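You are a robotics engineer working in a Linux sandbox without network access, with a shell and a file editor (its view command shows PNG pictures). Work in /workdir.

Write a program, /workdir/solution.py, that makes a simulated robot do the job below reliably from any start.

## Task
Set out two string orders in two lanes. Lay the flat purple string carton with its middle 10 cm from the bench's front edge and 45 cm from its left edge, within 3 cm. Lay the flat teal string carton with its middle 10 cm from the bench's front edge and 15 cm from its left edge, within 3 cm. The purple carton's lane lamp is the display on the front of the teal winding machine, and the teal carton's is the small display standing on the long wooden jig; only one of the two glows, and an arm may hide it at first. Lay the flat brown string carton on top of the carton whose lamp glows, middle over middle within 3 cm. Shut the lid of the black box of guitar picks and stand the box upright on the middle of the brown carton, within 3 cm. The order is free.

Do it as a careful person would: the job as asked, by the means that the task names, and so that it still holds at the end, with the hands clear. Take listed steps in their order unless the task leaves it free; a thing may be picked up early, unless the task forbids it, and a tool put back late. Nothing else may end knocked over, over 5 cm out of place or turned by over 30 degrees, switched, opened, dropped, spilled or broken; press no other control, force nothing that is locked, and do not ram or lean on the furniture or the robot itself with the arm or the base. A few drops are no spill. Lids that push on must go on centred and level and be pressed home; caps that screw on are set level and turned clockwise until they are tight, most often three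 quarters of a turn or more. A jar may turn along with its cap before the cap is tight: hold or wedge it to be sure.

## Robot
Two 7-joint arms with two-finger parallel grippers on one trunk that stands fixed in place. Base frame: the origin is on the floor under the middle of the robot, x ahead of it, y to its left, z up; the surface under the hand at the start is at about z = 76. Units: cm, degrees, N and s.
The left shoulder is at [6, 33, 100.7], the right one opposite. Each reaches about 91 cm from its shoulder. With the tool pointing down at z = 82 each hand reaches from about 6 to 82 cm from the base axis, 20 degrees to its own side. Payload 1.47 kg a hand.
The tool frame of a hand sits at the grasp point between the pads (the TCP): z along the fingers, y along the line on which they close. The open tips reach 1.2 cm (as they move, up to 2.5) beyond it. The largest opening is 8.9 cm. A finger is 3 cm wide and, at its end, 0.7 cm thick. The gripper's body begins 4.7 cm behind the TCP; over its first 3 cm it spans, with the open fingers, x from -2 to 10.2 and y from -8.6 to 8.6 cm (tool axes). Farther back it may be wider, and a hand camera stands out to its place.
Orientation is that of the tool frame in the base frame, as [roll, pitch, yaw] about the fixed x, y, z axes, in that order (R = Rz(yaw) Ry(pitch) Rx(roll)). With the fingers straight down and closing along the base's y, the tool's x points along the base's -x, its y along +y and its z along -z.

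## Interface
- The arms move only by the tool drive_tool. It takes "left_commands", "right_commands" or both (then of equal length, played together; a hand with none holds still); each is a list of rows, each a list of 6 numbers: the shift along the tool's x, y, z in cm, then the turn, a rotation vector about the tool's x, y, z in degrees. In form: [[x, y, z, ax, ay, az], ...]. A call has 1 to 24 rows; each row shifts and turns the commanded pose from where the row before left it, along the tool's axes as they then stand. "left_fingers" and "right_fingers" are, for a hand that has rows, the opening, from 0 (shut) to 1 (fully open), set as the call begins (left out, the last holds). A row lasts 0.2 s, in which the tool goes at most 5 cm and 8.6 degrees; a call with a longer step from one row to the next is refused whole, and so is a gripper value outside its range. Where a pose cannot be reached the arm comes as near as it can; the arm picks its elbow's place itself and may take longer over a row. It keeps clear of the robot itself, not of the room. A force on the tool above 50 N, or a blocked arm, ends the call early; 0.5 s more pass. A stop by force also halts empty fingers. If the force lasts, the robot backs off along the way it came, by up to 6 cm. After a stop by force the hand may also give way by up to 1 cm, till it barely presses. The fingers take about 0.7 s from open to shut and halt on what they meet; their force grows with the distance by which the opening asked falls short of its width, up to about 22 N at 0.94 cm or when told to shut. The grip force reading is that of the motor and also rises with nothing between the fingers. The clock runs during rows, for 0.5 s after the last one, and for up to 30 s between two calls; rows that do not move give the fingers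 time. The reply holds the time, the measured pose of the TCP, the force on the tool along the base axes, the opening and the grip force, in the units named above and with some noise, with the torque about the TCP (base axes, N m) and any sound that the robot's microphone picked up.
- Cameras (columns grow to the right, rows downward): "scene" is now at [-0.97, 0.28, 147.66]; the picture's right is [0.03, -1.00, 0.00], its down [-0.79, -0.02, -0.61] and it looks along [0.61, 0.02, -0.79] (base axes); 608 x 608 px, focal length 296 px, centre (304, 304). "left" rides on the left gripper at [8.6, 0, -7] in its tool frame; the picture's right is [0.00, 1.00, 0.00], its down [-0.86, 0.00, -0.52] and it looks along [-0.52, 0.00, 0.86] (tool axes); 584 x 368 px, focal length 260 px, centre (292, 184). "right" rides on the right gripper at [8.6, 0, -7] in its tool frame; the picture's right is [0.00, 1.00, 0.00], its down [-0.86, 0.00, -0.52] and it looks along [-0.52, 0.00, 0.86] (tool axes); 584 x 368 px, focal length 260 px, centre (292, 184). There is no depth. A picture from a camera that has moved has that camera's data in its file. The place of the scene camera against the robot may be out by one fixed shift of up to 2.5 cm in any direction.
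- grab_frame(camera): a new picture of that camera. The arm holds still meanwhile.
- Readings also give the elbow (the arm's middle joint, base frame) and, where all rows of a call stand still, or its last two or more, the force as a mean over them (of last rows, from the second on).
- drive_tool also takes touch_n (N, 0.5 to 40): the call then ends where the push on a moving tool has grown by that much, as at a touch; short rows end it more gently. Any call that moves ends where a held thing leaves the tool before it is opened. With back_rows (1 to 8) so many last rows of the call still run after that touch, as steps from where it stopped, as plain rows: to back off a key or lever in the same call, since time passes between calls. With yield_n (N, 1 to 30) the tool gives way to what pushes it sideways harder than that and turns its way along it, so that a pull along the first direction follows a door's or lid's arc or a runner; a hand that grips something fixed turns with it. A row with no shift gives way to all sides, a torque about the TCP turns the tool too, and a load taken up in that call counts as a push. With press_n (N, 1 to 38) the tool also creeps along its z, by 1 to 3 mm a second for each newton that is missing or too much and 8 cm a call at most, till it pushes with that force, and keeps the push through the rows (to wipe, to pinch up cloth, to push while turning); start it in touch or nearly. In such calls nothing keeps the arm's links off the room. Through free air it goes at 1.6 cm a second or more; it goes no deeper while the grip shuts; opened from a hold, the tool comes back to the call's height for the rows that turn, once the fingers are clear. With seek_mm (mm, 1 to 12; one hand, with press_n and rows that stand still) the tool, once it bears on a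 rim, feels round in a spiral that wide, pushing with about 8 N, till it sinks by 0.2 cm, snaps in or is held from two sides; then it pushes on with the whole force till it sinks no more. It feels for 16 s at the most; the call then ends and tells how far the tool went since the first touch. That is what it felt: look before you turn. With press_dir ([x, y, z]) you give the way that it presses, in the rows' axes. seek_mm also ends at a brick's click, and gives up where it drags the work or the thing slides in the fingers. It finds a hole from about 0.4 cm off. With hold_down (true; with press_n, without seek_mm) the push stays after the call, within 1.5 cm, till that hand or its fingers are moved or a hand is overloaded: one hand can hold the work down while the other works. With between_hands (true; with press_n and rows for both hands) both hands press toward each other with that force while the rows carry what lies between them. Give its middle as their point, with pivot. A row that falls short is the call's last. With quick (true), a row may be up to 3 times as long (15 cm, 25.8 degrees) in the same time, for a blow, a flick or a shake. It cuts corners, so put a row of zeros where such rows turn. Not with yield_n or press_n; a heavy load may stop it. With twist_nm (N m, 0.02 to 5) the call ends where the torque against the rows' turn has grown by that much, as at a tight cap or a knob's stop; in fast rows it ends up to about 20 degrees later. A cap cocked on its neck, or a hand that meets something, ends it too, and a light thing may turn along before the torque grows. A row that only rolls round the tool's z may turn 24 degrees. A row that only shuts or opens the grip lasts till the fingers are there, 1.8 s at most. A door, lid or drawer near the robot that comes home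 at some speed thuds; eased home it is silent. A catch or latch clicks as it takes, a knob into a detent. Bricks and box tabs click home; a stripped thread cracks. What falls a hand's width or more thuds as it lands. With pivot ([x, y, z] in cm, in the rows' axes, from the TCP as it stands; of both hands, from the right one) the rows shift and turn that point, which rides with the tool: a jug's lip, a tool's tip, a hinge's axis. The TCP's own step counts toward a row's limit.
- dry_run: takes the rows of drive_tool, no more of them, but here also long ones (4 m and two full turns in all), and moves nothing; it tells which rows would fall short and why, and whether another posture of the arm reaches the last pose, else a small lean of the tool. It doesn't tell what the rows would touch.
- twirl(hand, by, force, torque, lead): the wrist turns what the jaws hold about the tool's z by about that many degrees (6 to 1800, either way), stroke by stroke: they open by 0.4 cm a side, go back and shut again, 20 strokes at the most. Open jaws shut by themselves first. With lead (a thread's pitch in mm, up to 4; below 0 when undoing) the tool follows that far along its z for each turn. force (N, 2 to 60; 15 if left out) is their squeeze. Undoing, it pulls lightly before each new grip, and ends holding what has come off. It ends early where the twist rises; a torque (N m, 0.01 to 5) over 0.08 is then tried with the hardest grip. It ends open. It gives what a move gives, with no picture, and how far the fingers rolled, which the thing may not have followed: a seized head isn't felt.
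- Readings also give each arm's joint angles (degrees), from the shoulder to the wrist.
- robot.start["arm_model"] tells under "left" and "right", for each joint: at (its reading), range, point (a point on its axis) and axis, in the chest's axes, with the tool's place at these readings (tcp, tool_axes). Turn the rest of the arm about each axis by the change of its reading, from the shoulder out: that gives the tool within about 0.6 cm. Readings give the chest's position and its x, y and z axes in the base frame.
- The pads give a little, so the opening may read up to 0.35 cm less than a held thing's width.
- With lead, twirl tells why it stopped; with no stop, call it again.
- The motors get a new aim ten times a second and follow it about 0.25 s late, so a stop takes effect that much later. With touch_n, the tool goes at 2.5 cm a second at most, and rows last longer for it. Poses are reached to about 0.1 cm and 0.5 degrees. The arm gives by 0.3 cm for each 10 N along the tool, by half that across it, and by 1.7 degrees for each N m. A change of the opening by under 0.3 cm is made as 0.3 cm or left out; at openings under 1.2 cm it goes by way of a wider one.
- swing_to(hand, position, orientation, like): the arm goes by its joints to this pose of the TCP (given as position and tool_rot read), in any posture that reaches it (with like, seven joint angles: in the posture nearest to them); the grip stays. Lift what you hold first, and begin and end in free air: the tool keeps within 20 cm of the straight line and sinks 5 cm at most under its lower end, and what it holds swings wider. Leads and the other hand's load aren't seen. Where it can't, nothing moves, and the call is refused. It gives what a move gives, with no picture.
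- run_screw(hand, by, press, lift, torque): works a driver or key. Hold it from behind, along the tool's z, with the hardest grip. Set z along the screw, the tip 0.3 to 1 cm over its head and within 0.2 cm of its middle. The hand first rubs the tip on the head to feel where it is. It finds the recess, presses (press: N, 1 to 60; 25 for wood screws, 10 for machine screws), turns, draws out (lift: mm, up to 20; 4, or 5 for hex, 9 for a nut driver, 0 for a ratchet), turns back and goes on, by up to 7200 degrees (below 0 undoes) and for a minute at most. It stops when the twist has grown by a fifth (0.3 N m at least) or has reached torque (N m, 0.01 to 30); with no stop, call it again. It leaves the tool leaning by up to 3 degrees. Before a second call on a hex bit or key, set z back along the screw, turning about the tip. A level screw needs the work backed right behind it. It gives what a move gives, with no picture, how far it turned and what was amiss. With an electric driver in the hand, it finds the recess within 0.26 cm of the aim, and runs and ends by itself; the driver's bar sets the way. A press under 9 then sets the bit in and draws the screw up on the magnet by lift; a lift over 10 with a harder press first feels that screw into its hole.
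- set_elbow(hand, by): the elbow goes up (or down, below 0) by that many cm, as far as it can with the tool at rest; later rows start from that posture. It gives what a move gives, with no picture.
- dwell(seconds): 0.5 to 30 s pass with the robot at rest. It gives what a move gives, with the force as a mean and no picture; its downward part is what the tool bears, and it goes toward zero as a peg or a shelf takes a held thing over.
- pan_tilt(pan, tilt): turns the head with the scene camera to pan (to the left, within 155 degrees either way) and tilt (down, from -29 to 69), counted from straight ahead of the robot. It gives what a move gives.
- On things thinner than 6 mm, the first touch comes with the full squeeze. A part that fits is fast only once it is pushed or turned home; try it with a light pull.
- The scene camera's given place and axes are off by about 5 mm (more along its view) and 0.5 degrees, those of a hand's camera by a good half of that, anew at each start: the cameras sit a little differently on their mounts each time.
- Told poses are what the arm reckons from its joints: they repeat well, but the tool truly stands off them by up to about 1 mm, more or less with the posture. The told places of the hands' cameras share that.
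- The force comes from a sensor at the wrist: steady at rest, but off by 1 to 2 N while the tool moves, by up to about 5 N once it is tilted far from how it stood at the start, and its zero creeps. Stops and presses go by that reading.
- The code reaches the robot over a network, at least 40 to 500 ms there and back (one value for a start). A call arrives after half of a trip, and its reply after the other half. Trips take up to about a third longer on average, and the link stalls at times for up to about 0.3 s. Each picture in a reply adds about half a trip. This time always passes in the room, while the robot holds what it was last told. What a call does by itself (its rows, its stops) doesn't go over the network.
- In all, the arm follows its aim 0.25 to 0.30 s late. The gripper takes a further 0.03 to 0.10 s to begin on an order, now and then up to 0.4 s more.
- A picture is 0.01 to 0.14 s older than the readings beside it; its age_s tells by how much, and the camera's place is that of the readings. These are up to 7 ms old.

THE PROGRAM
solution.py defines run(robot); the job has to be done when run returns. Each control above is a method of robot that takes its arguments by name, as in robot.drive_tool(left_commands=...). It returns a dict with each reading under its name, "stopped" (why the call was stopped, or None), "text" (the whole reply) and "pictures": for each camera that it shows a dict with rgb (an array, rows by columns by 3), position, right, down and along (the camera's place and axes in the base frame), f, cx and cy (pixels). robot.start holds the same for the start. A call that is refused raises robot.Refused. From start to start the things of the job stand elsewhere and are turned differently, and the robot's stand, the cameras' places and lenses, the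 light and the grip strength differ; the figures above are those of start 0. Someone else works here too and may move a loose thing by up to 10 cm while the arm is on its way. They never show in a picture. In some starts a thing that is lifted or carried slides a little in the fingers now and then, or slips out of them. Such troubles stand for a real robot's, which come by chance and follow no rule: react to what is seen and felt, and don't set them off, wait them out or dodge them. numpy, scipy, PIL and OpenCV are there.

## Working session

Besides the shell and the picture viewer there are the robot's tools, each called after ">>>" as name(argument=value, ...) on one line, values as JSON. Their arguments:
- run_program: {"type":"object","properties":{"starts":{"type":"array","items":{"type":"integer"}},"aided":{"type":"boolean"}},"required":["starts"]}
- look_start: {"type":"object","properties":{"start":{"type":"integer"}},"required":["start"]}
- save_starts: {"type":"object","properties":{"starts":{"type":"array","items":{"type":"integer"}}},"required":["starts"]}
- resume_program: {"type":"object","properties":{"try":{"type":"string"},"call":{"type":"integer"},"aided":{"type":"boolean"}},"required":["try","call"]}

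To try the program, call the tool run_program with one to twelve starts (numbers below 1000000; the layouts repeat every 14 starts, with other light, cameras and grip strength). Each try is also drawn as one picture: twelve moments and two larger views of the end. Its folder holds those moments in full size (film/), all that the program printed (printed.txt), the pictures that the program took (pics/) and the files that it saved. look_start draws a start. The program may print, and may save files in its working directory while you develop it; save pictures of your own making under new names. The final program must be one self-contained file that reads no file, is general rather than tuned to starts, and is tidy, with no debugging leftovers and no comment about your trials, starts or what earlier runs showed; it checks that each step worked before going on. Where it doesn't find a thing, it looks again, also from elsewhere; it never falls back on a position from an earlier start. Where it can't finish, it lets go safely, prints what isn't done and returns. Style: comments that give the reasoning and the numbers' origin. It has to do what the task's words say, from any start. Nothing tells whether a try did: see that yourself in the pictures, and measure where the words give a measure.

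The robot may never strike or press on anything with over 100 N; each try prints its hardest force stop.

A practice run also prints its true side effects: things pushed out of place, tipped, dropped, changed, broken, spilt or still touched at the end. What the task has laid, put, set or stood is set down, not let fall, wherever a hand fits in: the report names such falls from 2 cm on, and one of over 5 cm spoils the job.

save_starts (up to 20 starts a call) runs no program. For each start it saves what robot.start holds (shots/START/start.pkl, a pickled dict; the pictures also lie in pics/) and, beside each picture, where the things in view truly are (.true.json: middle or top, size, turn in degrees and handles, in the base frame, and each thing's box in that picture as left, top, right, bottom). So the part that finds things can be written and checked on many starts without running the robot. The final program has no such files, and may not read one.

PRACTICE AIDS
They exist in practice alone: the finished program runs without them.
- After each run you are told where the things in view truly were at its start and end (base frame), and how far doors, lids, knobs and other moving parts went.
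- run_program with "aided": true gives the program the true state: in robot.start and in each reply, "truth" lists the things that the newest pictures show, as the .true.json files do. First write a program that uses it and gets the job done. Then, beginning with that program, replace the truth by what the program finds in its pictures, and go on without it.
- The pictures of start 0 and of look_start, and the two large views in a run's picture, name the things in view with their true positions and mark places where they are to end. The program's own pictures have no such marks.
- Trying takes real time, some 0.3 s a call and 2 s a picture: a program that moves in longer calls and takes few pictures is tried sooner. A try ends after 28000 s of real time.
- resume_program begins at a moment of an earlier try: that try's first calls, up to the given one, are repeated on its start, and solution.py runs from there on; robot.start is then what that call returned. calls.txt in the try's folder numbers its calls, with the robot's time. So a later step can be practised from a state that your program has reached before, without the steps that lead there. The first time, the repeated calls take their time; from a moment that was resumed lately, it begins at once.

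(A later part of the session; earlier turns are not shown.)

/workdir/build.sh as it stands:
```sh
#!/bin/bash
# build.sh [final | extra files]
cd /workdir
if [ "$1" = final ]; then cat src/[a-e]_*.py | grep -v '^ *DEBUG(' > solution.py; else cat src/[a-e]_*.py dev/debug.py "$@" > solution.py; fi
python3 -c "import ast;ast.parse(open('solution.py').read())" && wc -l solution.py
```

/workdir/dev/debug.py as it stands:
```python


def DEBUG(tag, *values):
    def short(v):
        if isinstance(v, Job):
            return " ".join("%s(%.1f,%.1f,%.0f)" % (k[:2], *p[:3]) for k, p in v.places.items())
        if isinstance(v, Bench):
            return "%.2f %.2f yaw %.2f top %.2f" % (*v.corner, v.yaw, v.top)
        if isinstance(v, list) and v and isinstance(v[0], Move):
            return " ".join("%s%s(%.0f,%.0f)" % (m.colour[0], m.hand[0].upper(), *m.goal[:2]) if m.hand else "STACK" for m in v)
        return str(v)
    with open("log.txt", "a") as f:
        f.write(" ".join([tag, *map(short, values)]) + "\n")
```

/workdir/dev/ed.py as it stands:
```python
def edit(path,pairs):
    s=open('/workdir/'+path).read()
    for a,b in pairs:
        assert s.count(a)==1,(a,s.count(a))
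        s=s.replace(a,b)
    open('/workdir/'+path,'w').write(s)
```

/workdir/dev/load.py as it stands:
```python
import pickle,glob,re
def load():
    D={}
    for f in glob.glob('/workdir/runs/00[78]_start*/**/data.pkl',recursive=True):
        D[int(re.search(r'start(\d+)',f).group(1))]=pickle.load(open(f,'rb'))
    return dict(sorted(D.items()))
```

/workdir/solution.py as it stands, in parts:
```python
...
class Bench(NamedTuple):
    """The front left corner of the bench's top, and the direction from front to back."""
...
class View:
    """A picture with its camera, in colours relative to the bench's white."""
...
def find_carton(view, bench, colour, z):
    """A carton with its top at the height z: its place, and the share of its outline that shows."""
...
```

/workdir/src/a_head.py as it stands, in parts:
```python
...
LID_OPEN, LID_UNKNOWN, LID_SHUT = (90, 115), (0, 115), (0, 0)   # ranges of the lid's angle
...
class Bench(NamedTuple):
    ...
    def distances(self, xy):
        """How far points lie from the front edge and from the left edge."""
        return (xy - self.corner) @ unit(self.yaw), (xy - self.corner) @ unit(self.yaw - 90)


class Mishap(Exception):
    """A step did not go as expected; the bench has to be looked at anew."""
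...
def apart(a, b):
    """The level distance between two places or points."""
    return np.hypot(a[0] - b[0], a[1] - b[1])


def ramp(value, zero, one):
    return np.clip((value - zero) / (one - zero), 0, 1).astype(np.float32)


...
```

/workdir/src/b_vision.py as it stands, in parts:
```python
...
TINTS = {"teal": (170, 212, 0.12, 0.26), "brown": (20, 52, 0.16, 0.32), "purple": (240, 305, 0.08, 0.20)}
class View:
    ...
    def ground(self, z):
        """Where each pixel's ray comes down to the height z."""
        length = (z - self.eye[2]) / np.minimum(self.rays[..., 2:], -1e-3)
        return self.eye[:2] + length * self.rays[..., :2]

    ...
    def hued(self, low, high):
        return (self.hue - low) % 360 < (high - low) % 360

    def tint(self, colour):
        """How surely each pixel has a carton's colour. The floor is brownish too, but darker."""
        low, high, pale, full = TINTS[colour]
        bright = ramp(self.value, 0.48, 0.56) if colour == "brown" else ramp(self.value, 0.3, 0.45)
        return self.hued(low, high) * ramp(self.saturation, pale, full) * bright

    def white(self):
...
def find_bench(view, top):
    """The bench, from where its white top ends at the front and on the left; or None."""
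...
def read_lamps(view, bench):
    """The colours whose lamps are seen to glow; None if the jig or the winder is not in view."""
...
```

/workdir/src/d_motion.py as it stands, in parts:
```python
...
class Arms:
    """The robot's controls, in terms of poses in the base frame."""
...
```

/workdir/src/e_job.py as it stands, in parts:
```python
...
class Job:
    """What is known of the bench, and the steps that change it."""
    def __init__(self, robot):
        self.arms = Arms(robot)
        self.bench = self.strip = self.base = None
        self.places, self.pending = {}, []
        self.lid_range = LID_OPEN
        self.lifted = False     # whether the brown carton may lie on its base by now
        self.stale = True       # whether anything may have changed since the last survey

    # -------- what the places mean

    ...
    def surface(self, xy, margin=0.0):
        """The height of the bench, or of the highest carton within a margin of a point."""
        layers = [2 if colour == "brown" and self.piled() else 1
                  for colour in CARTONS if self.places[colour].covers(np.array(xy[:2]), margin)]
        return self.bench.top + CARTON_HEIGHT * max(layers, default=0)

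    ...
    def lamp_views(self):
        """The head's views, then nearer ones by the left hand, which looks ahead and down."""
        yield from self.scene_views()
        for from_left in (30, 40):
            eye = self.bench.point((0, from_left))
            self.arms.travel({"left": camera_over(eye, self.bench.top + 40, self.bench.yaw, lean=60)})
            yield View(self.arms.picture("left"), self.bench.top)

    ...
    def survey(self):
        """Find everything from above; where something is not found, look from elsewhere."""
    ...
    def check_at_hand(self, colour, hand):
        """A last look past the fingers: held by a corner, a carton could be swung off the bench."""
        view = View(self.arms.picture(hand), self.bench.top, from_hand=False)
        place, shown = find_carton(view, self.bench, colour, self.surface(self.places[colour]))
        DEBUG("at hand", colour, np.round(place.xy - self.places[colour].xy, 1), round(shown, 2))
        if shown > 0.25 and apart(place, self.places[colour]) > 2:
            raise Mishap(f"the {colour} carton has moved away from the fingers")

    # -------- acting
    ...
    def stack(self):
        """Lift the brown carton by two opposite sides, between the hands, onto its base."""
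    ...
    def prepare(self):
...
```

```bash
cd /workdir && for d in runs/015_*; do echo == $d; cat $d/log.txt; cat $d/printed.txt; done; ls runs/015_start19 runs/015_start19/pics
```

```text
== runs/015_start17
bench 45.90 50.40 yaw 0.00 top 76.01 teal
survey te(67.7,22.1,-5) br(66.7,7.7,0) pu(69.9,-8.9,-0) bo(50.3,-40.1,25)
survey te(67.7,22.1,-5) br(66.7,7.7,0) pu(70.0,-8.9,-0) bo(51.7,-40.9,116)
plan tL(53,20) bL(53,2) STACK pR(56,5) bL(56,35)
at hand teal [0.5 0. ] 0.71
touch 0.02
survey te(53.7,20.4,-0) br(66.6,7.7,1) pu(70.0,-8.9,-0) bo(51.7,-40.9,117)
plan bL(53,2) STACK pR(56,5) bL(56,35)
at hand brown [ 0.4 -0.1] 0.75
touch 0.03
survey te(53.7,20.4,-0) br(53.6,2.6,0) pu(70.0,-8.9,-1) bo(51.6,-41.0,116)
plan STACK pR(56,5) bL(56,35)
at hand brown [0.1 0.4] 0.31
span 13.47
span 13.45
span 13.43
span 13.45
span 13.47
span 13.47
span 13.48
span 13.47
span 13.48
span 13.48
survey te(53.4,20.8,0) br(53.4,20.8,0) pu(69.9,-8.9,-0) bo(51.6,-40.9,116)
plan pR(56,5) bL(56,35)
at hand purple [ 0.1 -0.1] 0.81
touch -0.09
survey te(53.6,20.8,0) br(53.6,20.8,0) pu(55.7,6.2,0) bo(51.6,-40.9,116)
plan bL(56,35)
at hand brown [0.2 0. ] 0.4
touch -0.0
survey te(55.8,35.0,-0) br(55.8,35.0,-0) pu(55.7,6.2,1) bo(51.7,-40.9,116)
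plan []
grip 6.99 None
grip 6.99 None
set down 1.41
survey te(55.8,35.0,-0) br(55.8,35.0,-0) pu(55.7,6.2,0) bo(52.7,-13.3,0)
plan []
grip 6.99 None
grip 6.99 None
set down 1.63
survey te(55.7,35.0,-0) br(55.7,35.0,-0) pu(55.7,6.2,0) bo(55.2,35.1,4)
Looking again: the box lies a little off where it was seen
The job is done.
== runs/015_start19
bench 40.97 55.66 yaw 0.65 top 76.02 teal
survey te(56.2,23.9,-5) br(62.1,12.8,0) pu(46.0,-7.3,-3) bo(56.7,-44.1,259)
survey te(57.0,25.1,-5) br(61.3,11.9,-0) pu(45.2,-8.3,-3) bo(57.0,-43.4,85)
plan tL(49,26) STACK pL(51,11) bL(51,41)
at hand teal [ 0.2 -0.2] 0.68
touch 0.03
survey te(48.9,26.0,1) br(61.4,11.9,0) pu(45.2,-8.3,-3) bo(57.0,-43.4,85)
plan STACK pL(51,11) bL(51,41)
at hand brown [-7.7  0.9] 0.5
survey te(49.0,26.1,0) br(53.8,13.2,-3) pu(45.2,-8.3,-3) bo(57.0,-43.4,84)
plan bL(62,11) STACK pL(51,11) bL(51,41)
at hand brown [-0.1 -0.2] 0.48
touch 0.03
survey te(49.0,26.0,1) br(61.5,10.4,1) pu(45.2,-8.3,-3) bo(57.0,-43.4,84)
plan STACK pL(51,11) bL(51,41)
at hand brown [-2.8  0.8] 0.09
span 13.44
span 13.42
span 13.43
span 13.4
span 13.39
span 13.42
span 13.4
span 13.4
span 13.42
span 13.4
survey te(48.8,26.4,1) br(48.8,26.4,1) pu(46.0,-7.4,-3) bo(56.8,-43.5,82)
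plan pL(51,11) bL(51,41)
at hand purple [-0.1 -0.2] 0.68
touch 0.02
survey te(48.9,26.6,1) br(48.9,26.6,1) pu(51.3,11.3,1) bo(57.0,-43.4,84)
plan bL(51,41)
at hand brown [ 0.2 -0.2] 0.48
touch 0.02
survey te(51.1,40.6,1) br(51.1,40.6,1) pu(51.2,11.1,1) bo(56.8,-43.4,82)
plan []
grip 7.0 None
grip 7.0 None
set down 0.02
survey te(51.2,40.6,1) br(51.2,40.6,1) pu(51.3,11.1,1) bo(49.5,-16.2,181)
plan []
grip 7.0 None
grip 7.0 None
set down 0.02
survey te(51.0,40.6,1) br(51.0,40.6,1) pu(51.2,11.1,1) bo(51.2,40.7,-2)
Looking again: the brown carton has moved away from the fingers
The job is done.
== runs/015_start20
bench 41.10 55.20 yaw 0.00 top 75.98 teal
survey te(63.2,29.6,2) br(60.1,11.8,-3) pu(60.4,-1.4,1) bo(55.0,-21.7,328)
survey te(63.2,29.6,1) br(60.0,11.8,-3) pu(60.4,-1.4,1) bo(54.7,-21.4,147)
plan pR(49,-5) tL(49,25) STACK bL(51,40) pL(51,10)
at hand purple [0.3 0.1] 0.8
touch 0.01
survey te(63.2,29.6,1) br(60.1,11.8,-3) pu(49.4,-5.3,-1) bo(54.7,-21.5,147)
plan tL(49,25) STACK bL(51,40) pL(51,10)
at hand teal [0. 0.] 0.61
touch 0.03
survey te(48.7,25.3,0) br(60.1,11.8,-4) pu(49.4,-5.3,-1) bo(54.7,-21.5,148)
plan STACK bL(51,40) pL(51,10)
at hand brown [-3.1  1.6] 0.08
span 13.38
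span 13.34
span 13.33
span 13.32
span 13.4
span 13.37
span 13.34
span 13.37
span 13.35
survey te(48.6,24.9,-4) br(48.6,24.9,-4) pu(49.4,-5.4,-1) bo(54.7,-21.5,147)
plan pL(51,10) bL(51,40)
at hand purple [0. 0.] 0.76
touch 0.04
survey te(48.7,24.9,-4) br(48.7,24.9,-4) pu(51.1,10.3,-1) bo(54.7,-21.5,148)
plan bL(51,40)
at hand brown [0.2 0.1] 0.52
touch 0.01
survey te(51.2,39.8,-0) br(51.2,39.8,-0) pu(51.1,10.2,-0) bo(54.7,-21.5,148)
plan []
grip 7.0 None
grip 7.0 None
set down 0.14
survey te(51.2,39.8,-0) br(51.2,39.8,-0) pu(51.1,10.2,-0) bo(55.4,-10.4,180)
plan []
grip 7.0 None
grip 7.0 None
set down 0.7
survey te(51.2,39.8,0) br(51.2,39.8,0) pu(51.1,10.2,-0) bo(51.4,39.6,1)
The job is done.
== runs/015_start21
bench 36.30 50.10 yaw 0.00 top 76.01 teal
survey te(59.5,25.4,-4) br(43.7,10.2,1) pu(45.4,-9.2,-1) bo(48.2,-43.8,103)
survey te(59.5,25.4,-3) br(43.8,10.2,2) pu(45.4,-9.1,-1) bo(48.1,-43.5,102)
plan tL(44,29) STACK pR(46,5) bL(46,35)
at hand teal [ 0.8 -0.1] 0.4
touch 0.04
survey te(44.4,29.0,0) br(43.7,10.2,2) pu(45.4,-9.1,-1) bo(48.1,-43.5,101)
plan STACK pR(46,5) bL(46,35)
at hand brown [-0.5  1.6] 0.16
span 13.4
span 13.36
span 13.36
span 13.38
span 13.38
span 13.41
span 13.37
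span 13.39
span 13.38
span 13.38
survey te(44.6,28.8,1) br(44.6,28.8,1) pu(45.4,-9.2,-1) bo(48.1,-43.5,102)
plan pR(46,5) bL(46,35)
at hand purple [7.2 2.9] 0.69
survey te(44.7,28.9,0) br(44.7,28.9,0) pu(52.7,-7.5,-4) bo(48.1,-43.5,103)
plan pR(46,5) bL(46,35)
at hand purple [ 0.1 -0. ] 0.79
touch -0.0
survey te(44.6,28.9,0) br(44.6,28.9,0) pu(46.7,5.2,-1) bo(48.1,-43.5,103)
plan bL(46,35)
at hand brown [ 0.4 -0.6] 0.36
touch -0.0
survey te(46.4,34.4,1) br(46.4,34.4,1) pu(46.7,5.2,-1) bo(48.2,-43.5,102)
plan []
grip 6.99 None
grip 6.99 None
set down 0.0
survey te(46.5,34.4,1) br(46.5,34.4,1) pu(46.7,5.2,-1) bo(43.4,-20.9,0)
plan []
grip 6.99 None
grip 6.99 None
set down 0.0
survey te(46.5,34.7,1) br(46.5,34.7,1) pu(46.7,5.6,-1) bo(46.3,34.8,-0)
Looking again: the purple carton has moved away from the fingers
The job is done.
== runs/015_start24
bench 41.20 55.40 yaw 0.00 top 75.97 teal
survey te(48.2,27.6,0) br(51.5,8.1,-2) pu(54.6,-6.3,-12) bo(53.6,-38.5,175)
survey te(48.3,27.6,0) br(51.4,8.1,-2) pu(54.5,-6.2,-12) bo(53.9,-38.2,2)
plan bL(62,10) tL(49,22) STACK bL(51,40) pL(51,10)
at hand brown [-0.1 -0.1] 0.48
touch 0.05
survey te(48.3,27.6,0) br(62.0,10.4,-0) pu(54.5,-6.2,-12) bo(53.8,-38.2,0)
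plan tL(49,22) STACK bL(51,40) pL(51,10)
at hand teal [0.2 0. ] 0.72
touch 0.06
survey te(48.8,22.8,1) br(62.1,10.4,0) pu(54.5,-6.2,-12) bo(53.9,-38.3,2)
plan STACK bL(51,40) pL(51,10)
at hand brown [-3.1  1.3] 0.05
span 13.45
span 13.43
span 13.45
span 13.45
span 13.42
span 13.44
span 13.45
span 13.43
span 13.44
span 13.46
survey te(48.8,22.9,-1) br(48.8,22.9,-1) pu(54.6,-6.3,-12) bo(53.9,-38.3,1)
plan bL(51,40) pL(51,10)
at hand brown [ 0.2 -0.2] 0.57
touch 0.05
survey te(51.1,40.2,1) br(51.1,40.2,1) pu(54.5,-6.3,-12) bo(53.9,-38.2,1)
plan pL(51,10)
at hand purple [ 0. -0.] 0.78
touch 0.04
survey te(51.1,40.2,1) br(51.1,40.2,1) pu(51.3,10.5,-1) bo(53.9,-38.2,2)
plan []
grip 7.0 None
grip 7.0 None
set down 0.18
survey te(51.1,40.2,0) br(51.1,40.2,0) pu(51.3,10.4,0) bo(48.3,-18.4,0)
plan []
grip 7.04 None
grip 7.0 None
set down 0.78
survey te(51.1,40.2,1) br(51.1,40.2,1) pu(51.2,10.4,-0) bo(51.0,40.2,-1)
The job is done.
runs/015_start19:
calls.txt
film
film.png
log.txt
pics
printed.txt
solution.py

runs/015_start19/pics:
000_left.json
000_left.png
000_right.json
000_right.png
000_scene.json
000_scene.png
005_scene.json
005_scene.png
007_scene.json
007_scene.png
009_left.json
009_left.png
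018_left.json
018_left.png
019_right.json
019_right.png
022_right.json
022_right.png
036_left.json
036_left.png
037_right.json
037_right.png
040_left.json
040_left.png
041_right.json
041_right.png
044_left.json
044_left.png
048_left.json
048_left.png
055_left.json
055_left.png
056_right.json
056_right.png
059_left.json
059_left.png
060_right.json
060_right.png
063_left.json
063_left.png
065_left.json
065_left.png
070_left.json
070_left.png
074_left.json
074_left.png
075_right.json
075_right.png
077_left.json
077_left.png
078_right.json
078_right.png
081_left.json
081_left.png
085_left.json
085_left.png
092_left.json
092_left.png
093_right.json
093_right.png
095_left.json
095_left.png
096_right.json
096_right.png
099_left.json
099_left.png
101_left.json
101_left.png
105_left.json
105_left.png
124_left.json
124_left.png
125_right.json
125_right.png
127_left.json
127_left.png
131_left.json
131_left.png
138_left.json
138_left.png
139_right.json
139_right.png
141_left.json
141_left.png
142_right.json
142_right.png
144_left.json
144_left.png
148_left.json
148_left.png
155_left.json
155_left.png
156_right.json
156_right.png
158_right.json
158_right.png
170_left.json
170_left.png
171_right.json
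171_right.png
173_left.json
173_left.png
175_left.json
175_left.png
188_left.json
188_left.png
189_right.json
189_right.png
```

```bash
cd /workdir && python3 -c "
from PIL import Image
fs=['runs/015_start19/pics/070_left.png','runs/015_start19/pics/105_left.png','runs/015_start19/pics/085_left.png','runs/015_start19/pics/048_left.png']
ims=[Image.open(f).convert('RGB') for f in fs]
W=Image.new('RGB',(584*2,368*2))
for i,im in enumerate(ims): W.paste(im,((i%2)*584,(i//2)*368))
W.save('tmp/hover.png')"; cat runs/015_start19/calls.txt | sed -n 60,125p | cut -c1-170
```

```text
60 116.0 s grab_frame
61 116.2 s grab_frame
62 121.0 s drive_tool
63 121.1 s grab_frame
64 123.0 s drive_tool
65 128.4 s drive_tool
66 128.5 s grab_frame
67 130.8 s drive_tool
68 132.1 s drive_tool
69 134.6 s drive_tool
70 136.2 s drive_tool
71 139.2 s drive_tool
72 139.4 s grab_frame
73 139.6 s grab_frame
74 142.6 s drive_tool
75 142.8 s grab_frame
76 143.0 s grab_frame
77 147.7 s drive_tool
78 147.8 s grab_frame
79 150.1 s drive_tool
80 150.2 s grab_frame
81 154.7 s drive_tool
82 160.7 s drive_tool
83 160.8 s grab_frame
84 162.9 s drive_tool
85 164.3 s drive_tool
86 166.2 s drive_tool
87 168.0 s drive_tool
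88 169.8 s drive_tool
89 171.7 s drive_tool
90 173.6 s drive_tool
91 175.4 s drive_tool
92 177.3 s drive_tool
93 179.1 s drive_tool
94 181.0 s drive_tool
95 182.0 s drive_tool
96 183.7 s drive_tool
97 185.5 s drive_tool
98 188.9 s drive_tool
99 189.1 s grab_frame
100 189.3 s grab_frame
101 193.6 s drive_tool
102 193.7 s grab_frame
103 195.6 s drive_tool
104 201.1 s drive_tool
105 201.2 s grab_frame
106 203.5 s drive_tool
107 204.8 s drive_tool
108 209.2 s drive_tool
109 210.9 s drive_tool
110 213.9 s drive_tool
111 214.0 s grab_frame
112 214.2 s grab_frame
113 217.1 s drive_tool
114 217.2 s grab_frame
115 217.4 s grab_frame
116 222.1 s drive_tool
117 222.2 s grab_frame
118 224.1 s drive_tool
119 229.2 s drive_tool
120 229.4 s grab_frame
121 231.7 s drive_tool
122 232.9 s drive_tool
123 236.6 s drive_tool
124 238.1 s drive_tool
125 241.3 s drive_tool
```

View /workdir/tmp/hover.png

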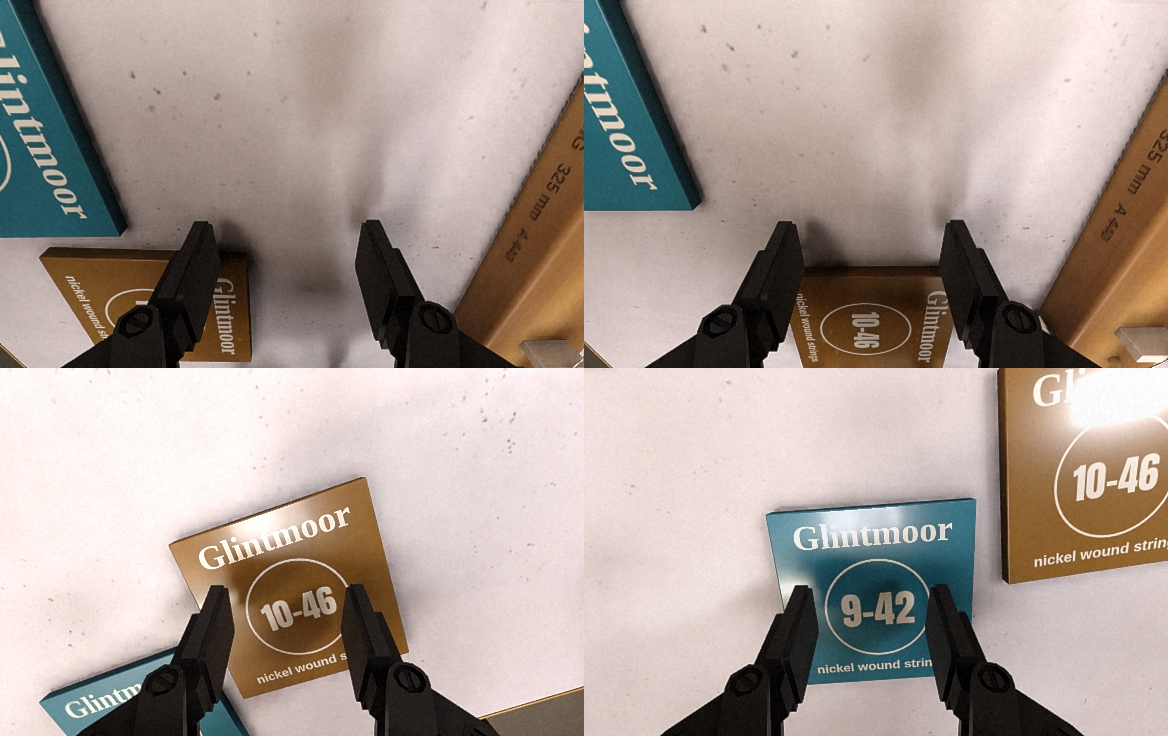

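```bash
cd /workdir && cat dev/tv.py | head -60; cat > dev/th.py <<'EOF'
import sys,json,glob,re,os
sys.path.insert(0,'/workdir')
import numpy as np, cv2
from PIL import Image
import solution as S
def load(f):
    d=json.load(open(f.replace('.png','.json')))
    d['rgb']=np.array(Image.open(f).convert('RGB'))
    return d
for run in sorted(glob.glob('/workdir/runs/015_*')):
    L=open(run+'/log.txt').read().split('\n')
    b=L[0].split(); bench=S.Bench(np.array([float(b[1]),float(b[2])]),float(b[4]),float(b[6]))
    for f in sorted(glob.glob(run+'/pics/*_left.png')):
        d=load(f)
        if d['position'][2]<90 and abs(d['right'][0])>0.9:
            v=S.View(d,bench.top,from_hand=False)
            p,s=S.find_carton(v,bench,'brown',bench.top+0.8)
            reg=np.s_[300:360,240:330]
            print(f[-30:],np.round(p[:3],1),round(s,2),'hsv',np.round([np.median(v.hue[reg]),np.median(v.saturation[reg]),np.median(v.value[reg])],2))
EOF
python3 dev/th.py
```

```text
import sys,time
exec(open('/workdir/src/a_head.py').read()+open('/workdir/src/b_vision.py').read())
from load import *
D=load()
for s,d in D.items():
    T={(t['name'],tuple(t.get('centre',t.get('top')))):t for x in d for t in x[3]}
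    packs=sorted([t for t in T.values() if t['name']=='string pack'],key=lambda t:-t['centre'][1])
    b=[t for t in T.values() if t['name']=='workbench'][0]; c=np.array([b['top'][0]-38.4,b['top'][1]+62.5])
    box=[t for t in T.values() if t['name']=='pick box'][0]
    t0=time.time()
    V=[View(x[2],76,x[1]!='scene') for x in d]
    b0=find_bench(V[0],76); b1=find_bench(V[1],76)
    print(s,'scene',(b0.corner-c).round(1),round(b0.yaw,1),'hand',(b1.corner-c).round(1),round(b1.yaw,1),read_lamps(V[0],b0))
    for col,t in zip(CARTONS,packs):
        line='   %6s'%col
        for v in V[1:4]:
            p,q=find_carton(v,b1,col,76.8); e=p.xy-t['centre'][:2]
            line+=' | %5.1f %5.1f %3.0f q%.2f'%(*e,wrap(p.yaw-t['yaw'],90),q)
        print(line)
    line='      box'
    for v in (V[1],V[2],V[4]):
        p,q=find_box(v,b1,76,LID_OPEN)
        line+=' | %5.1f %5.1f %3.0f l%3.0f q%.2f'%(*(p.xy-box['centre'][:2]),wrap(p.yaw-box['yaw']-90,360),p.lid,q) if p else ' | none'
    print(line,' t%.1f'%(time.time()-t0))
/015_start17/pics/081_left.png [53.7  2.8  0.5] 0.31 hsv [32.71  0.67  0.43]
/015_start19/pics/070_left.png [54.5 13.3 -1.5] 0.5 hsv [2.216e+02 3.000e-02 6.900e-01]
/015_start19/pics/105_left.png [ 59.6  11.6 -34.2] 0.09 hsv [32.88  0.69  0.42]
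/015_start20/pics/078_left.png [ 57.   13.3 -40.5] 0.08 hsv [33.13  0.7   0.43]
/015_start21/pics/061_left.png [43.1 11.5  1.8] 0.16 hsv [33.42  0.66  0.48]
/015_start24/pics/077_left.png [ 59.   11.5 -43.7] 0.05 hsv [32.88  0.68  0.41]
```

```bash
cd /workdir/dev && cat load.py; cat > tf.py <<'EOF'
exec(open('/workdir/src/a_head.py').read()+open('/workdir/src/b_vision.py').read())
from load import *
D=load()
for s,d in D.items():
    v=View(d[1][2],76)
    b=find_bench(v,76)
    f,l=b.distances(v.ground(76))
    m=(f<-2)&(f>-10)&(l>0)&(l<60)
    print(s,m.sum(),'floor h',np.percentile(v.hue[m],[10,50,90]).round(0),'s',np.percentile(v.saturation[m],[10,50,90,99]).round(2),'v',np.percentile(v.value[m],[10,50,90]).round(2))
EOF
python3 tf.py
```

```text
import pickle,glob,re
def load():
    D={}
    for f in glob.glob('/workdir/runs/00[78]_start*/**/data.pkl',recursive=True):
        D[int(re.search(r'start(\d+)',f).group(1))]=pickle.load(open(f,'rb'))
    return dict(sorted(D.items()))Traceback (most recent call last):
  File "/workdir/dev/tf.py", line 9, in <module>
    print(s,m.sum(),'floor h',np.percentile(v.hue[m],[10,50,90]).round(0),'s',np.percentile(v.saturation[m],[10,50,90,99]).round(2),'v',np.percentile(v.value[m],[10,50,90]).round(2))
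                              ~~~~~~~~~~~~~^^^^^^^^^^^^^^^^^^^^^
    return _quantile_unchecked(
        a, q, axis, out, overwrite_input, method, keepdims, weights)
    return _ureduce(a,
                    func=_quantile_ureduce_func,
    ...<5 lines>...
                    overwrite_input=overwrite_input,
                    method=method)
    r = func(a, **kwargs)
    result = _quantile(arr,
                       quantiles=q,
    ...<2 lines>...
                       out=out,
                       weights=wgt)
    slices_having_nans = np.isnan(arr[-1, ...])
                                  ~~~^^^^^^^^^
IndexError: index -1 is out of bounds for axis 0 with size 0
```

```bash
cd /workdir/dev && sed -i 's/m=(f<-2)&(f>-10)&(l>0)&(l<60)/m=(f<-1.5)\&(f>-10)\&(l>0)\&(l<60)\n    if not m.any(): print(s,f.min()); continue/' tf.py && sed -i 's/v=View(d\[1\]\[2\],76)/v=View(d[1][2],76,False)/' tf.py && python3 tf.py
```

```text
14 11612 floor h [30. 40. 98.] s [0.02 0.19 0.24 0.33] v [0.1  0.39 0.51]
15 11526 floor h [36. 41. 91.] s [0.03 0.19 0.23 0.3 ] v [0.13 0.43 0.57]
16 11473 floor h [34. 40. 91.] s [0.03 0.21 0.24 0.29] v [0.11 0.37 0.56]
17 11466 floor h [ 37.  42. 186.] s [0.03 0.17 0.21 0.26] v [0.14 0.44 0.54]
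18 11553 floor h [29. 38. 44.] s [0.08 0.23 0.28 0.35] v [0.07 0.35 0.52]
19 11529 floor h [ 34.  40. 133.] s [0.03 0.19 0.23 0.31] v [0.1  0.38 0.49]
20 11584 floor h [33. 41. 68.] s [0.03 0.2  0.23 0.32] v [0.12 0.39 0.57]
21 11621 floor h [30. 39. 44.] s [0.07 0.21 0.27 0.33] v [0.09 0.34 0.53]
22 11533 floor h [29. 35. 37.] s [0.1  0.26 0.29 0.35] v [0.14 0.48 0.62]
23 11580 floor h [ 37.  42. 128.] s [0.03 0.18 0.22 0.3 ] v [0.21 0.46 0.57]
24 11630 floor h [ 37.  40. 181.] s [0.03 0.18 0.23 0.28] v [0.1  0.38 0.54]
25 11528 floor h [26. 38. 41.] s [0.09 0.21 0.27 0.32] v [0.11 0.42 0.55]
26 11521 floor h [ 38.  41. 199.] s [0.05 0.16 0.23 0.27] v [0.11 0.33 0.51]
27 11346 floor h [ 32.  40. 103.] s [0.02 0.18 0.23 0.28] v [0.1  0.39 0.51]
```

```bash
cd /workdir/dev && python3 tv.py > /tmp/tv_before.txt; python3 - <<'EOF'
from ed import edit
edit('src/b_vision.py',[('''        """How surely each pixel has a carton's colour. The floor is brownish too, but darker."""
        low, high, pale, full = TINTS[colour]
        bright = ramp(self.value, 0.48, 0.56) if colour == "brown" else ramp(self.value, 0.3, 0.45)
        return self.hued(low, high) * ramp(self.saturation, pale, full) * bright
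''','''        """How surely each pixel has a carton's colour."""
        low, high, pale, full = TINTS[colour]
        tint = self.hued(low, high) * ramp(self.saturation, pale, full) * ramp(self.value, 0.27, 0.40)
        if colour == "brown":
            # The floor is brownish too, but darker than a pale carton and paler than a shaded one.
            tint *= np.maximum(ramp(self.value, 0.48, 0.56), ramp(self.saturation, 0.4, 0.5))
        return tint
''')])
EOF
cd .. && ./build.sh && python3 dev/th.py; cd dev; python3 tv.py > /tmp/tv_after.txt; diff <(cut -c1-100 /tmp/tv_before.txt | grep -v box) <(cut -c1-100 /tmp/tv_after.txt | grep -v box) | head -70
```

```text
1023 solution.py
/015_start17/pics/081_left.png [53.1  2.3  8.8] 0.39 hsv [32.71  0.67  0.43]
/015_start19/pics/070_left.png [54.4 13.3 -2.7] 0.66 hsv [2.216e+02 3.000e-02 6.900e-01]
/015_start19/pics/105_left.png [62.2 10.6  0.6] 0.35 hsv [32.88  0.69  0.42]
/015_start20/pics/078_left.png [59.9 12.  -2. ] 0.42 hsv [33.13  0.7   0.43]
/015_start21/pics/061_left.png [43.  11.5  2.8] 0.4 hsv [33.42  0.66  0.48]
/015_start24/pics/077_left.png [62.2 10.2 -0.7] 0.41 hsv [32.88  0.68  0.41]
2,4c2,4
<      teal |   0.4  -0.1   0 q1.00 |  -0.6  -2.0   0 q0.31 |   0.2  -0.2   0 q0.99
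<     brown |   0.4  -0.0   0 q1.00 |  -0.5   0.5   1 q1.00 |   0.2  -0.2   0 q0.95
<    purple |   0.4  -0.0  -1 q1.00 |  -0.4   0.3   0 q0.75 |   0.2  -0.2  -0 q0.88
---
>      teal |   0.4  -0.1   0 q1.00 |  -0.6  -2.0  -0 q0.31 |   0.2  -0.2   0 q0.99
>     brown |   0.4  -0.0   0 q1.00 |  -0.6   0.5   1 q1.00 |   0.2  -0.2   0 q0.95
>    purple |   0.4   0.0  -0 q1.00 |  -0.4   0.3   0 q0.75 |   0.3  -0.2  -0 q0.88
6c6
<      teal |   0.1   0.1  -0 q1.00 |  -0.2   0.0  -1 q1.00 |   0.8  -1.8  44 q0.09
---
>      teal |   0.1   0.1  -0 q1.00 |  -0.2  -0.0  -0 q1.00 |   1.1  -1.6  44 q0.10
10,12c10,12
<      teal |   0.1   0.1  -0 q1.00 |  -0.1  -2.6  -0 q0.34 |   0.0  -0.0   1 q0.55
<     brown |   0.0   0.3   1 q1.00 |  -0.0  -0.3   1 q1.00 |   0.0  -0.0   0 q0.88
<    purple |   0.1   0.5   1 q0.54 |  -0.0  -0.2  -0 q1.00 |  -6.7   0.7 -24 q0.06
---
>      teal |   0.1   0.1  -0 q1.00 |  -0.1  -2.6   0 q0.34 |   0.1  -0.1   0 q0.55
>     brown |   0.0   0.3   1 q1.00 |  -0.0  -0.3   1 q1.00 |   0.1  -0.0   0 q0.93
>    purple |   0.1   0.5   1 q0.54 |  -0.0  -0.2  -0 q1.00 |  -7.5   1.0 -23 q0.06
14,16c14,16
<      teal |  -0.5   0.4  -0 q1.00 |  -0.3  -1.1  -0 q0.69 |  -0.3  -0.1  -1 q0.70
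<     brown |  -0.5   0.7   0 q1.00 |  -0.3  -0.9   0 q1.00 |  -0.2   0.5   0 q0.95
<    purple |  -0.5   1.0  -0 q0.55 |  -0.3  -0.7   1 q1.00 |  -1.9   0.7   0 q0.28
---
>      teal |  -0.5   0.4  -0 q1.00 |  -0.3  -1.2  -0 q0.69 |  -0.3  -0.1  -0 q0.69
>     brown |  -0.5   0.7   0 q1.00 |  -0.3  -0.9  -0 q1.00 |  -0.2   0.5   0 q0.95
>    purple |  -0.5   1.0   0 q0.55 |  -0.3  -0.7   1 q1.00 |  -1.6   0.7   0 q0.28
18,20c18,20
<      teal |  -0.2  -0.1   0 q1.00 |  -0.0  -2.7   0 q0.31 |  -0.3  -0.2   0 q0.66
<     brown |  -0.1   0.1  -0 q1.00 |   0.0  -0.1  -0 q1.00 |  -0.1   0.1   0 q0.97
<    purple |  -0.0   0.2   0 q0.56 |  -0.0  -0.2  -0 q1.00 |   0.0   0.3  -0 q0.60
---
>      teal |  -0.2  -0.1   0 q1.00 |   0.0  -2.7   0 q0.31 |  -0.2  -0.2   0 q0.66
>     brown |  -0.1   0.1  -0 q1.00 |   0.0  -0.2  -1 q1.00 |  -0.1   0.1   0 q0.97
>    purple |  -0.0   0.2   0 q0.57 |  -0.0  -0.2  -0 q1.00 |   0.0   0.3  -0 q0.60
22c22
<      teal |   0.1   0.5   0 q1.00 |  -0.7  -0.4   0 q1.00 |   2.0  -0.2  32 q0.10
---
>      teal |   0.1   0.5   0 q1.00 |  -0.7  -0.4   0 q1.00 |   1.9  -0.2  33 q0.12
24c24
<    purple |   0.3   1.0   0 q1.00 |  -0.5  -0.1  -0 q0.84 |   6.9  -0.1  -4 q0.19
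---
>    purple |   0.3   1.0  -0 q1.00 |  -0.6  -0.1  -0 q0.81 |   4.0  -0.5 -31 q0.06
26,28c26,28
<      teal |   0.1  -0.2  -1 q1.00 |  -0.1   0.1  -2 q0.49 |   0.2  -0.3  -0 q0.80
<     brown |   0.0  -0.1  -0 q1.00 |  -0.3   0.3  -1 q1.00 |   0.1  -0.1  -0 q0.93
<    purple |   0.0  -0.1  -0 q0.65 |  -0.4   0.3  -1 q0.89 |   0.0  -0.1  -1 q0.64
---
>      teal |   0.1  -0.2  -1 q1.00 |  -0.1   0.0  -1 q0.49 |   0.1  -0.3  -0 q0.80
>     brown |   0.0  -0.1  -0 q1.00 |  -0.3   0.2  -1 q1.00 |   0.1  -0.1  -0 q0.93
>    purple |   0.0  -0.0  -0 q0.66 |  -0.4   0.3  -1 q0.89 |   0.0  -0.1  -1 q0.64
30,32c30,32
<      teal |  -0.3   0.0  -1 q1.00 |   0.0  -0.3  -0 q0.42 |  -5.1   1.1 -34 q0.09
<     brown |   0.1   0.5  -0 q1.00 |   0.1  -0.1   0 q0.61 |  -0.1   0.2  -0 q0.91
<    purple |   0.0   1.0  -0 q1.00 |   0.1  -0.0   0 q0.69 |  -1.5   0.6  -0 q0.20
---
>      teal |  -0.3   0.0  -1 q1.00 |  -0.4  -2.0  27 q0.17 |  -4.2   1.1  44 q0.10
>     brown |   0.1   0.5  -0 q1.00 |   0.1  -0.2   0 q0.61 |  -0.1   0.2   0 q0.91
>    purple |  -0.0   1.0  -0 q1.00 |   0.1  -0.0   0 q0.69 |  -1.5   0.6  -0 q0.20
34c34
<      teal |  -0.3  -0.3   1 q1.00 |   0.2  -0.4  -1 q0.62 |  -2.4  -0.8 -34 q0.12
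---
>      teal |  -0.3  -0.3   1 q1.00 |   0.2  -0.5   1 q0.62 |  -2.6  -1.0 -32 q0.12
38c38
<      teal |  -0.6  -0.2   0 q1.00 |  -0.2  -2.7  -0 q0.34 |  -0.6  -0.3   0 q0.62
---
>      teal |  -0.6  -0.2   0 q1.00 |  -0.2  -2.6   0 q0.34 |  -0.6  -0.3   0 q0.62
40c40
<    purple |  -1.8   0.1   2 q0.42 |  -0.1  -0.0   0 q0.71 |  -0.5   0.0  -0 q0.61
```

```bash
cd /workdir/dev && python3 - <<'EOF'
from ed import edit
edit('src/e_job.py',[('''        view = View(self.arms.picture(hand), self.bench.top, from_hand=False)
        place, shown = find_carton(view, self.bench, colour, self.surface(self.places[colour]))
        DEBUG("at hand", colour, np.round(place.xy - self.places[colour].xy, 1), round(shown, 2))
        if shown > 0.25 and apart(place, self.places[colour]) > 2:
            raise Mishap(f"the {colour} carton has moved away from the fingers")
''','''        believed = self.places[colour]
        view = View(self.arms.picture(hand), self.bench.top, from_hand=False)
        place, shown = find_carton(view, self.bench, colour, self.surface(believed))
        DEBUG("at hand", colour, np.round(place.xy - believed.xy, 1), round(shown, 2))
        # The fingers hide much, so a doubt that the looks from above then refute is not raised twice.
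        if shown > 0.25 and apart(place, believed) > 2 and apart(believed, self.doubted) > 1:
            self.doubted = believed
            raise Mishap(f"the {colour} carton has moved away from the fingers")
'''),
('''        self.stale = True       # whether anything may have changed since the last survey
''','''        self.stale = True       # whether anything may have changed since the last survey
        self.doubted = (0, 0)   # where a carton was last missed at the fingers
''')])
EOF
cat > t_inject.py <<'EOF'


_OFFS = {}
_picture = Arms.picture
def picture(self, camera):
    r = self.robot.grab_frame(camera=camera)
    Arms.truth = r.get("truth")
    return r["pictures"][camera]
Arms.picture = picture
def truth():
    return " ".join("%s(%.1f,%.1f,%.1f,%.0f)" % (t["name"][:2], *t["centre"], t["yaw"]) for t in (Arms.truth or []) if t["name"] in ("string pack",))
_confirm = Job.confirm
def confirm(self, name, hand):
    try:
        return _confirm(self, name, hand)
    finally:
        DEBUG("confirm", self, "|", truth())
Job.confirm = confirm
_squeeze = Job.squeeze
_stack = Job.stack
QUEUE = []
def squeeze(self, xy=(0.0, 0.0), z=0.0, rest=0):
    if np.any(xy) and self.inject is not None:
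        xy = np.add(xy, self.inject)
    return _squeeze(self, xy, z, rest)
Job.squeeze = squeeze

def run(robot):
    job = Job(robot)
    job.prepare()
    job.lid_range = LID_SHUT
    job.inject = None
    job.survey()
    for off in OFFSETS:
        for inject in (off, None):
            job.inject = inject
            DEBUG("=== inject", inject)
            for attempt in range(2):
                try:
                    job.stack()
                    break
                except Mishap as m:
                    DEBUG("mishap", m)
                    job.survey()
            job.survey()
            DEBUG("survey", job)
            try:
                job.confirm("brown", "left")
            except Mishap as m:
                DEBUG("mishap", m)
OFFSETS = [(2.5, 0), (0, -3), (2, 2.5), (0, -7), (6.5, 0)]
EOF
cd ..; ./build.sh dev/t_inject.py; grep -n "" runs/015_start20/calls.txt | sed -n 55,80p
```

```text
1078 solution.py
55:55 114.9 s grab_frame
56:56 117.3 s drive_tool
57:57 117.6 s grab_frame
58:58 122.4 s drive_tool
59:59 128.6 s drive_tool
60:60 128.8 s grab_frame
61:61 130.9 s drive_tool
62:62 132.5 s drive_tool
63:63 134.5 s drive_tool
64:64 136.5 s drive_tool
65:65 138.5 s drive_tool
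66:66 140.5 s drive_tool
67:67 142.4 s drive_tool
68:68 144.4 s drive_tool
69:69 146.4 s drive_tool
70:70 148.4 s drive_tool
71:71 149.6 s drive_tool
72:72 151.4 s drive_tool
73:73 153.2 s drive_tool
74:74 156.8 s drive_tool
75:75 157.0 s grab_frame
76:76 157.4 s grab_frame
77:77 161.7 s drive_tool
78:78 162.0 s grab_frame
79:79 164.1 s drive_tool
80:80 169.7 s drive_tool
```

```bash
cd /workdir; sed -n 46,60p runs/015_start20/calls.txt; head -3 runs/015_start20/calls.txt
```

```text
46 97.4 s grab_frame
47 99.8 s drive_tool
48 101.2 s drive_tool
49 105.0 s drive_tool
50 106.8 s drive_tool
51 109.8 s drive_tool
52 110.0 s grab_frame
53 110.4 s grab_frame
54 114.6 s drive_tool
55 114.9 s grab_frame
56 117.3 s drive_tool
57 117.6 s grab_frame
58 122.4 s drive_tool
59 128.6 s drive_tool
60 128.8 s grab_frame
1 3.6 s swing_to
2 7.5 s swing_to
3 8.8 s pan_tilt
```

>>> resume_program(try="runs/015_start20", call=53, aided=true)

```text
start 20: the program ran to its end; ended at 544 s after 214 calls; force stops 0; side effects: none; picture: runs/016_start20/film.png
truly, at the start (base frame, cm): string pack middle [63.1, 29.8, 76.4], turned -88.0 degrees; workbench top [79.6, -7.5, 76.0], turned -90.0 degrees; string pack middle [60.0, 11.9, 76.4], turned 87.0 degrees; string pack middle [60.8, -1.7, 76.4], turned 2.0 degrees; pick box lid middle [59.8, -24.9, 82.9], turned to 100.1 degrees (shut 0.0, open 110.0); pick box middle [55.3, -22.1, 77.3], turned -122.0 degrees; guitar pick middle [55.9, -24.0, 76.5], turned -20.0 degrees; guitar pick middle [54.6, -20.2, 76.5], turned -90.0 degrees; felt dauber middle [72.5, -32.5, 78.0], turned -38.0 degrees; wax tin middle [75.0, -22.0, 77.0], turned -90.0 degrees; polishing pad middle [76.5, -43.5, 77.3]; sanding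 stick middle [74.2, -12.2, 76.6], turned -12.0 degrees; jack nut middle [72.5, -54.5, 78.0], turned -118.0 degrees; guitar pickup middle [84.5, -36.5, 76.9], turned -121.0 degrees; jack test block middle [72.5, -54.5, 77.1], turned -118.0 degrees; fretboard sample middle [83.0, -13.0, 77.0], turned -90.0 degrees
truly, at the end (base frame, cm): string pack middle [49.2, 24.9, 76.4], turned -88.0 degrees; workbench top [79.6, -7.5, 76.0], turned -90.0 degrees; string pack middle [49.1, 24.8, 77.2], turned 83.0 degrees; string pack middle [49.5, -5.2, 76.4], turned -1.0 degrees; pick box lid middle [55.3, -22.1, 79.1], turned to -0.0 degrees (shut 0.0, open 110.0); pick box middle [55.3, -22.1, 77.3], turned -122.0 degrees; string jig middle [75.8, 30.0, 79.3], turned -90.0 degrees
truly, parts that move: pick box lid turns from 0 (shut) to 110 (open) degrees: 100.1 at the start, -0 to 100.1 on the way, -0 at the end; jig tuning key turns from 0 (shut) to 360 (open) degrees: 0 at the start, 0 to 0 on the way, 0 at the end; polisher switch turns from -11 (shut) to 11 (open) degrees: -11 at the start, -11 to -11 on the way, -11 at the end; winder switch turns from -11 (shut) to 11 (open) degrees: -11 at the start, -11 to -11 on the way, -11 at the end; reset button slides from 0 (shut) to 3 (open) mm: -0 at the start, -0 to -0 on the way, -0 at the end; speed dial turns from 0 (shut) to 120 (open) degrees: 0 at the start, 0 to 0 on the way, 0 at the end; polishing wheel turns from 0 (shut) to 360 (open) degrees: 0 at the start, 0 to 0 on the way, 0 at the end
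```

```bash
cd /workdir; grep -v span runs/016_start20/log.txt
```

```text
bench 41.26 55.16 yaw -0.21 top 76.01 teal
=== inject (2.5, 0)
confirm te(48.7,25.3,0) br(60.1,11.8,-3) pu(49.5,-5.3,-1) bo(54.7,-21.5,148) | st(48.6,25.5,76.4,-89) st(60.0,11.9,76.4,87) st(49.5,-5.2,76.4,-1)
confirm te(48.7,25.3,0) br(60.1,11.7,-4) pu(49.5,-5.3,-1) bo(54.7,-21.5,148) | st(48.6,25.5,76.4,-89) st(60.0,11.9,76.4,87) st(49.5,-5.2,76.4,-1)
at hand brown [-0.1  0.5] 0.69
survey te(48.6,25.1,-4) br(51.1,25.1,-4) pu(49.4,-5.3,-0) bo(54.7,-21.4,149)
confirm te(48.6,25.2,-4) br(51.1,25.1,-4) pu(49.4,-5.3,-0) bo(54.7,-21.4,149) | st(48.6,25.4,76.4,-89) st(51.0,25.3,77.2,86) st(49.5,-5.2,76.4,-1)
=== inject None
confirm te(48.6,25.1,-4) br(51.1,25.1,-4) pu(49.4,-5.3,-0) bo(54.7,-21.4,149) | st(48.6,25.4,76.4,-89) st(51.0,25.3,77.2,86) st(49.5,-5.2,76.4,-1)
at hand brown [-1.2  0.1] 0.25
survey te(48.9,25.0,-5) br(48.3,25.0,-5) pu(49.5,-5.3,-1) bo(54.8,-21.5,148)
confirm te(49.0,25.0,-4) br(48.3,25.1,-4) pu(49.5,-5.3,-1) bo(54.8,-21.5,148) | st(48.6,25.4,76.4,-89) st(48.2,25.2,77.2,86) st(49.5,-5.2,76.4,-1)
=== inject (0, -3)
confirm te(49.0,25.0,-4) br(48.3,25.0,-4) pu(49.5,-5.3,-1) bo(54.8,-21.5,148) | st(48.6,25.4,76.4,-89) st(48.2,25.2,77.2,86) st(49.5,-5.2,76.4,-1)
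at hand brown [-0.2  0.2] 0.34
survey te(48.6,25.3,-4) br(48.9,21.9,-4) pu(49.5,-5.3,-0) bo(54.8,-21.5,146)
confirm te(48.7,25.5,-5) br(48.9,21.9,-5) pu(49.5,-5.3,-0) bo(54.8,-21.5,146) | st(48.7,25.4,76.4,-89) st(48.8,22.1,77.2,86) st(49.5,-5.2,76.4,-1)
=== inject None
confirm te(48.7,25.5,-5) br(48.9,21.9,-5) pu(49.5,-5.3,-0) bo(54.8,-21.5,146) | st(48.7,25.4,76.4,-89) st(48.8,22.1,77.2,86) st(49.5,-5.2,76.4,-1)
at hand brown [-0.1  0.7] 0.62
survey te(48.6,25.4,-5) br(48.6,25.4,-5) pu(49.4,-5.3,-0) bo(54.8,-21.5,149)
confirm te(49.3,25.4,-5) br(48.6,25.5,-5) pu(49.4,-5.3,-0) bo(54.8,-21.5,149) | st(48.8,25.4,76.4,-89) st(48.5,25.6,77.2,85) st(49.5,-5.2,76.4,-1)
=== inject (2, 2.5)
confirm te(49.3,25.4,-5) br(48.6,25.5,-5) pu(49.4,-5.3,-0) bo(54.8,-21.5,149) | st(48.8,25.4,76.4,-89) st(48.5,25.6,77.2,85) st(49.5,-5.2,76.4,-1)
at hand brown [-0.1  0.6] 0.54
survey te(48.6,25.0,-6) br(51.2,27.9,-6) pu(49.4,-5.3,-0) bo(54.8,-21.4,148)
confirm te(48.5,24.9,-6) br(51.2,27.9,-6) pu(49.4,-5.3,-0) bo(54.8,-21.4,148) | st(48.9,25.4,76.4,-89) st(51.1,28.0,77.2,84) st(49.5,-5.2,76.4,-1)
=== inject None
confirm te(48.5,24.8,-6) br(51.2,27.9,-6) pu(49.4,-5.3,-0) bo(54.8,-21.4,148) | st(48.9,25.4,76.4,-89) st(51.1,28.0,77.2,84) st(49.5,-5.2,76.4,-1)
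at hand brown [-1.3  0.3] 0.29
survey te(49.4,25.5,-6) br(48.3,24.7,-6) pu(49.4,-5.3,-0) bo(54.8,-21.4,148)
confirm te(49.6,25.7,-7) br(48.3,24.7,-7) pu(49.4,-5.3,-0) bo(54.8,-21.4,148) | st(48.9,25.5,76.4,-89) st(48.2,24.8,77.2,84) st(49.5,-5.2,76.4,-1)
=== inject (0, -7)
confirm te(49.6,25.7,-7) br(48.3,24.7,-7) pu(49.4,-5.3,-0) bo(54.8,-21.4,148) | st(48.9,25.5,76.4,-89) st(48.2,24.8,77.2,84) st(49.5,-5.2,76.4,-1)
at hand brown [-0.2  0.2] 0.36
survey te(48.8,25.7,-6) br(49.4,18.8,-6) pu(49.5,-5.2,-1) bo(54.8,-21.4,148)
confirm te(48.9,25.8,-7) br(49.4,18.8,-7) pu(49.5,-5.2,-1) bo(54.8,-21.4,148) | st(49.0,25.5,76.4,-88) st(49.3,18.8,77.0,83) st(49.5,-5.2,76.4,-1)
=== inject None
confirm te(48.9,25.8,-7) br(49.4,18.8,-7) pu(49.5,-5.2,-1) bo(54.8,-21.4,148) | st(49.0,25.5,76.4,-88) st(49.3,18.8,77.0,83) st(49.5,-5.2,76.4,-1)
at hand brown [-0.1  1.7] 0.54
survey te(49.6,25.6,-7) br(48.7,25.7,-7) pu(49.4,-5.3,-0) bo(54.8,-21.5,148)
confirm te(49.7,24.7,-7) br(48.7,25.8,-7) pu(49.4,-5.3,-0) bo(54.8,-21.5,148) | st(49.1,25.5,76.4,-88) st(48.6,25.9,77.2,83) st(49.5,-5.2,76.4,-1)
=== inject (6.5, 0)
confirm te(49.7,24.7,-7) br(48.7,25.8,-7) pu(49.4,-5.3,-0) bo(54.8,-21.5,148) | st(49.1,25.5,76.4,-88) st(48.6,25.9,77.2,83) st(49.5,-5.2,76.4,-1)
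at hand brown [-0.1  0.3] 0.31
survey te(48.7,24.9,-7) br(56.1,24.6,-7) pu(49.4,-5.3,-0) bo(54.7,-21.5,149)
confirm te(49.2,24.8,-8) br(56.0,24.6,-8) pu(49.4,-5.3,-0) bo(54.7,-21.5,149) | st(49.2,25.6,76.4,-88) st(56.1,24.7,77.0,83) st(49.5,-5.2,76.4,-1)
=== inject None
confirm te(49.3,24.9,-7) br(56.1,24.6,-7) pu(49.4,-5.3,-0) bo(54.7,-21.5,149) | st(49.2,25.6,76.4,-88) st(56.1,24.7,77.0,83) st(49.5,-5.2,76.4,-1)
at hand brown [-0.3  1.6] 0.29
survey te(49.2,24.6,-7) br(49.2,24.6,-7) pu(49.4,-5.3,-1) bo(54.7,-21.5,147)
confirm te(49.3,24.7,-8) br(49.3,24.7,-8) pu(49.4,-5.3,-1) bo(54.7,-21.5,147) | st(49.2,24.9,76.4,-88) st(49.1,24.8,77.2,83) st(49.5,-5.2,76.4,-1)
```

```bash
cd /workdir; cat > dev/t_purple.py <<'EOF'


def _fb(self):
    for view in self.lamp_views():
        DEBUG("lamps", read_lamps(view, self.bench))
    return "purple"
Job.find_base = _fb
EOF
./build.sh dev/t_purple.py
```

```text
1034 solution.py
```

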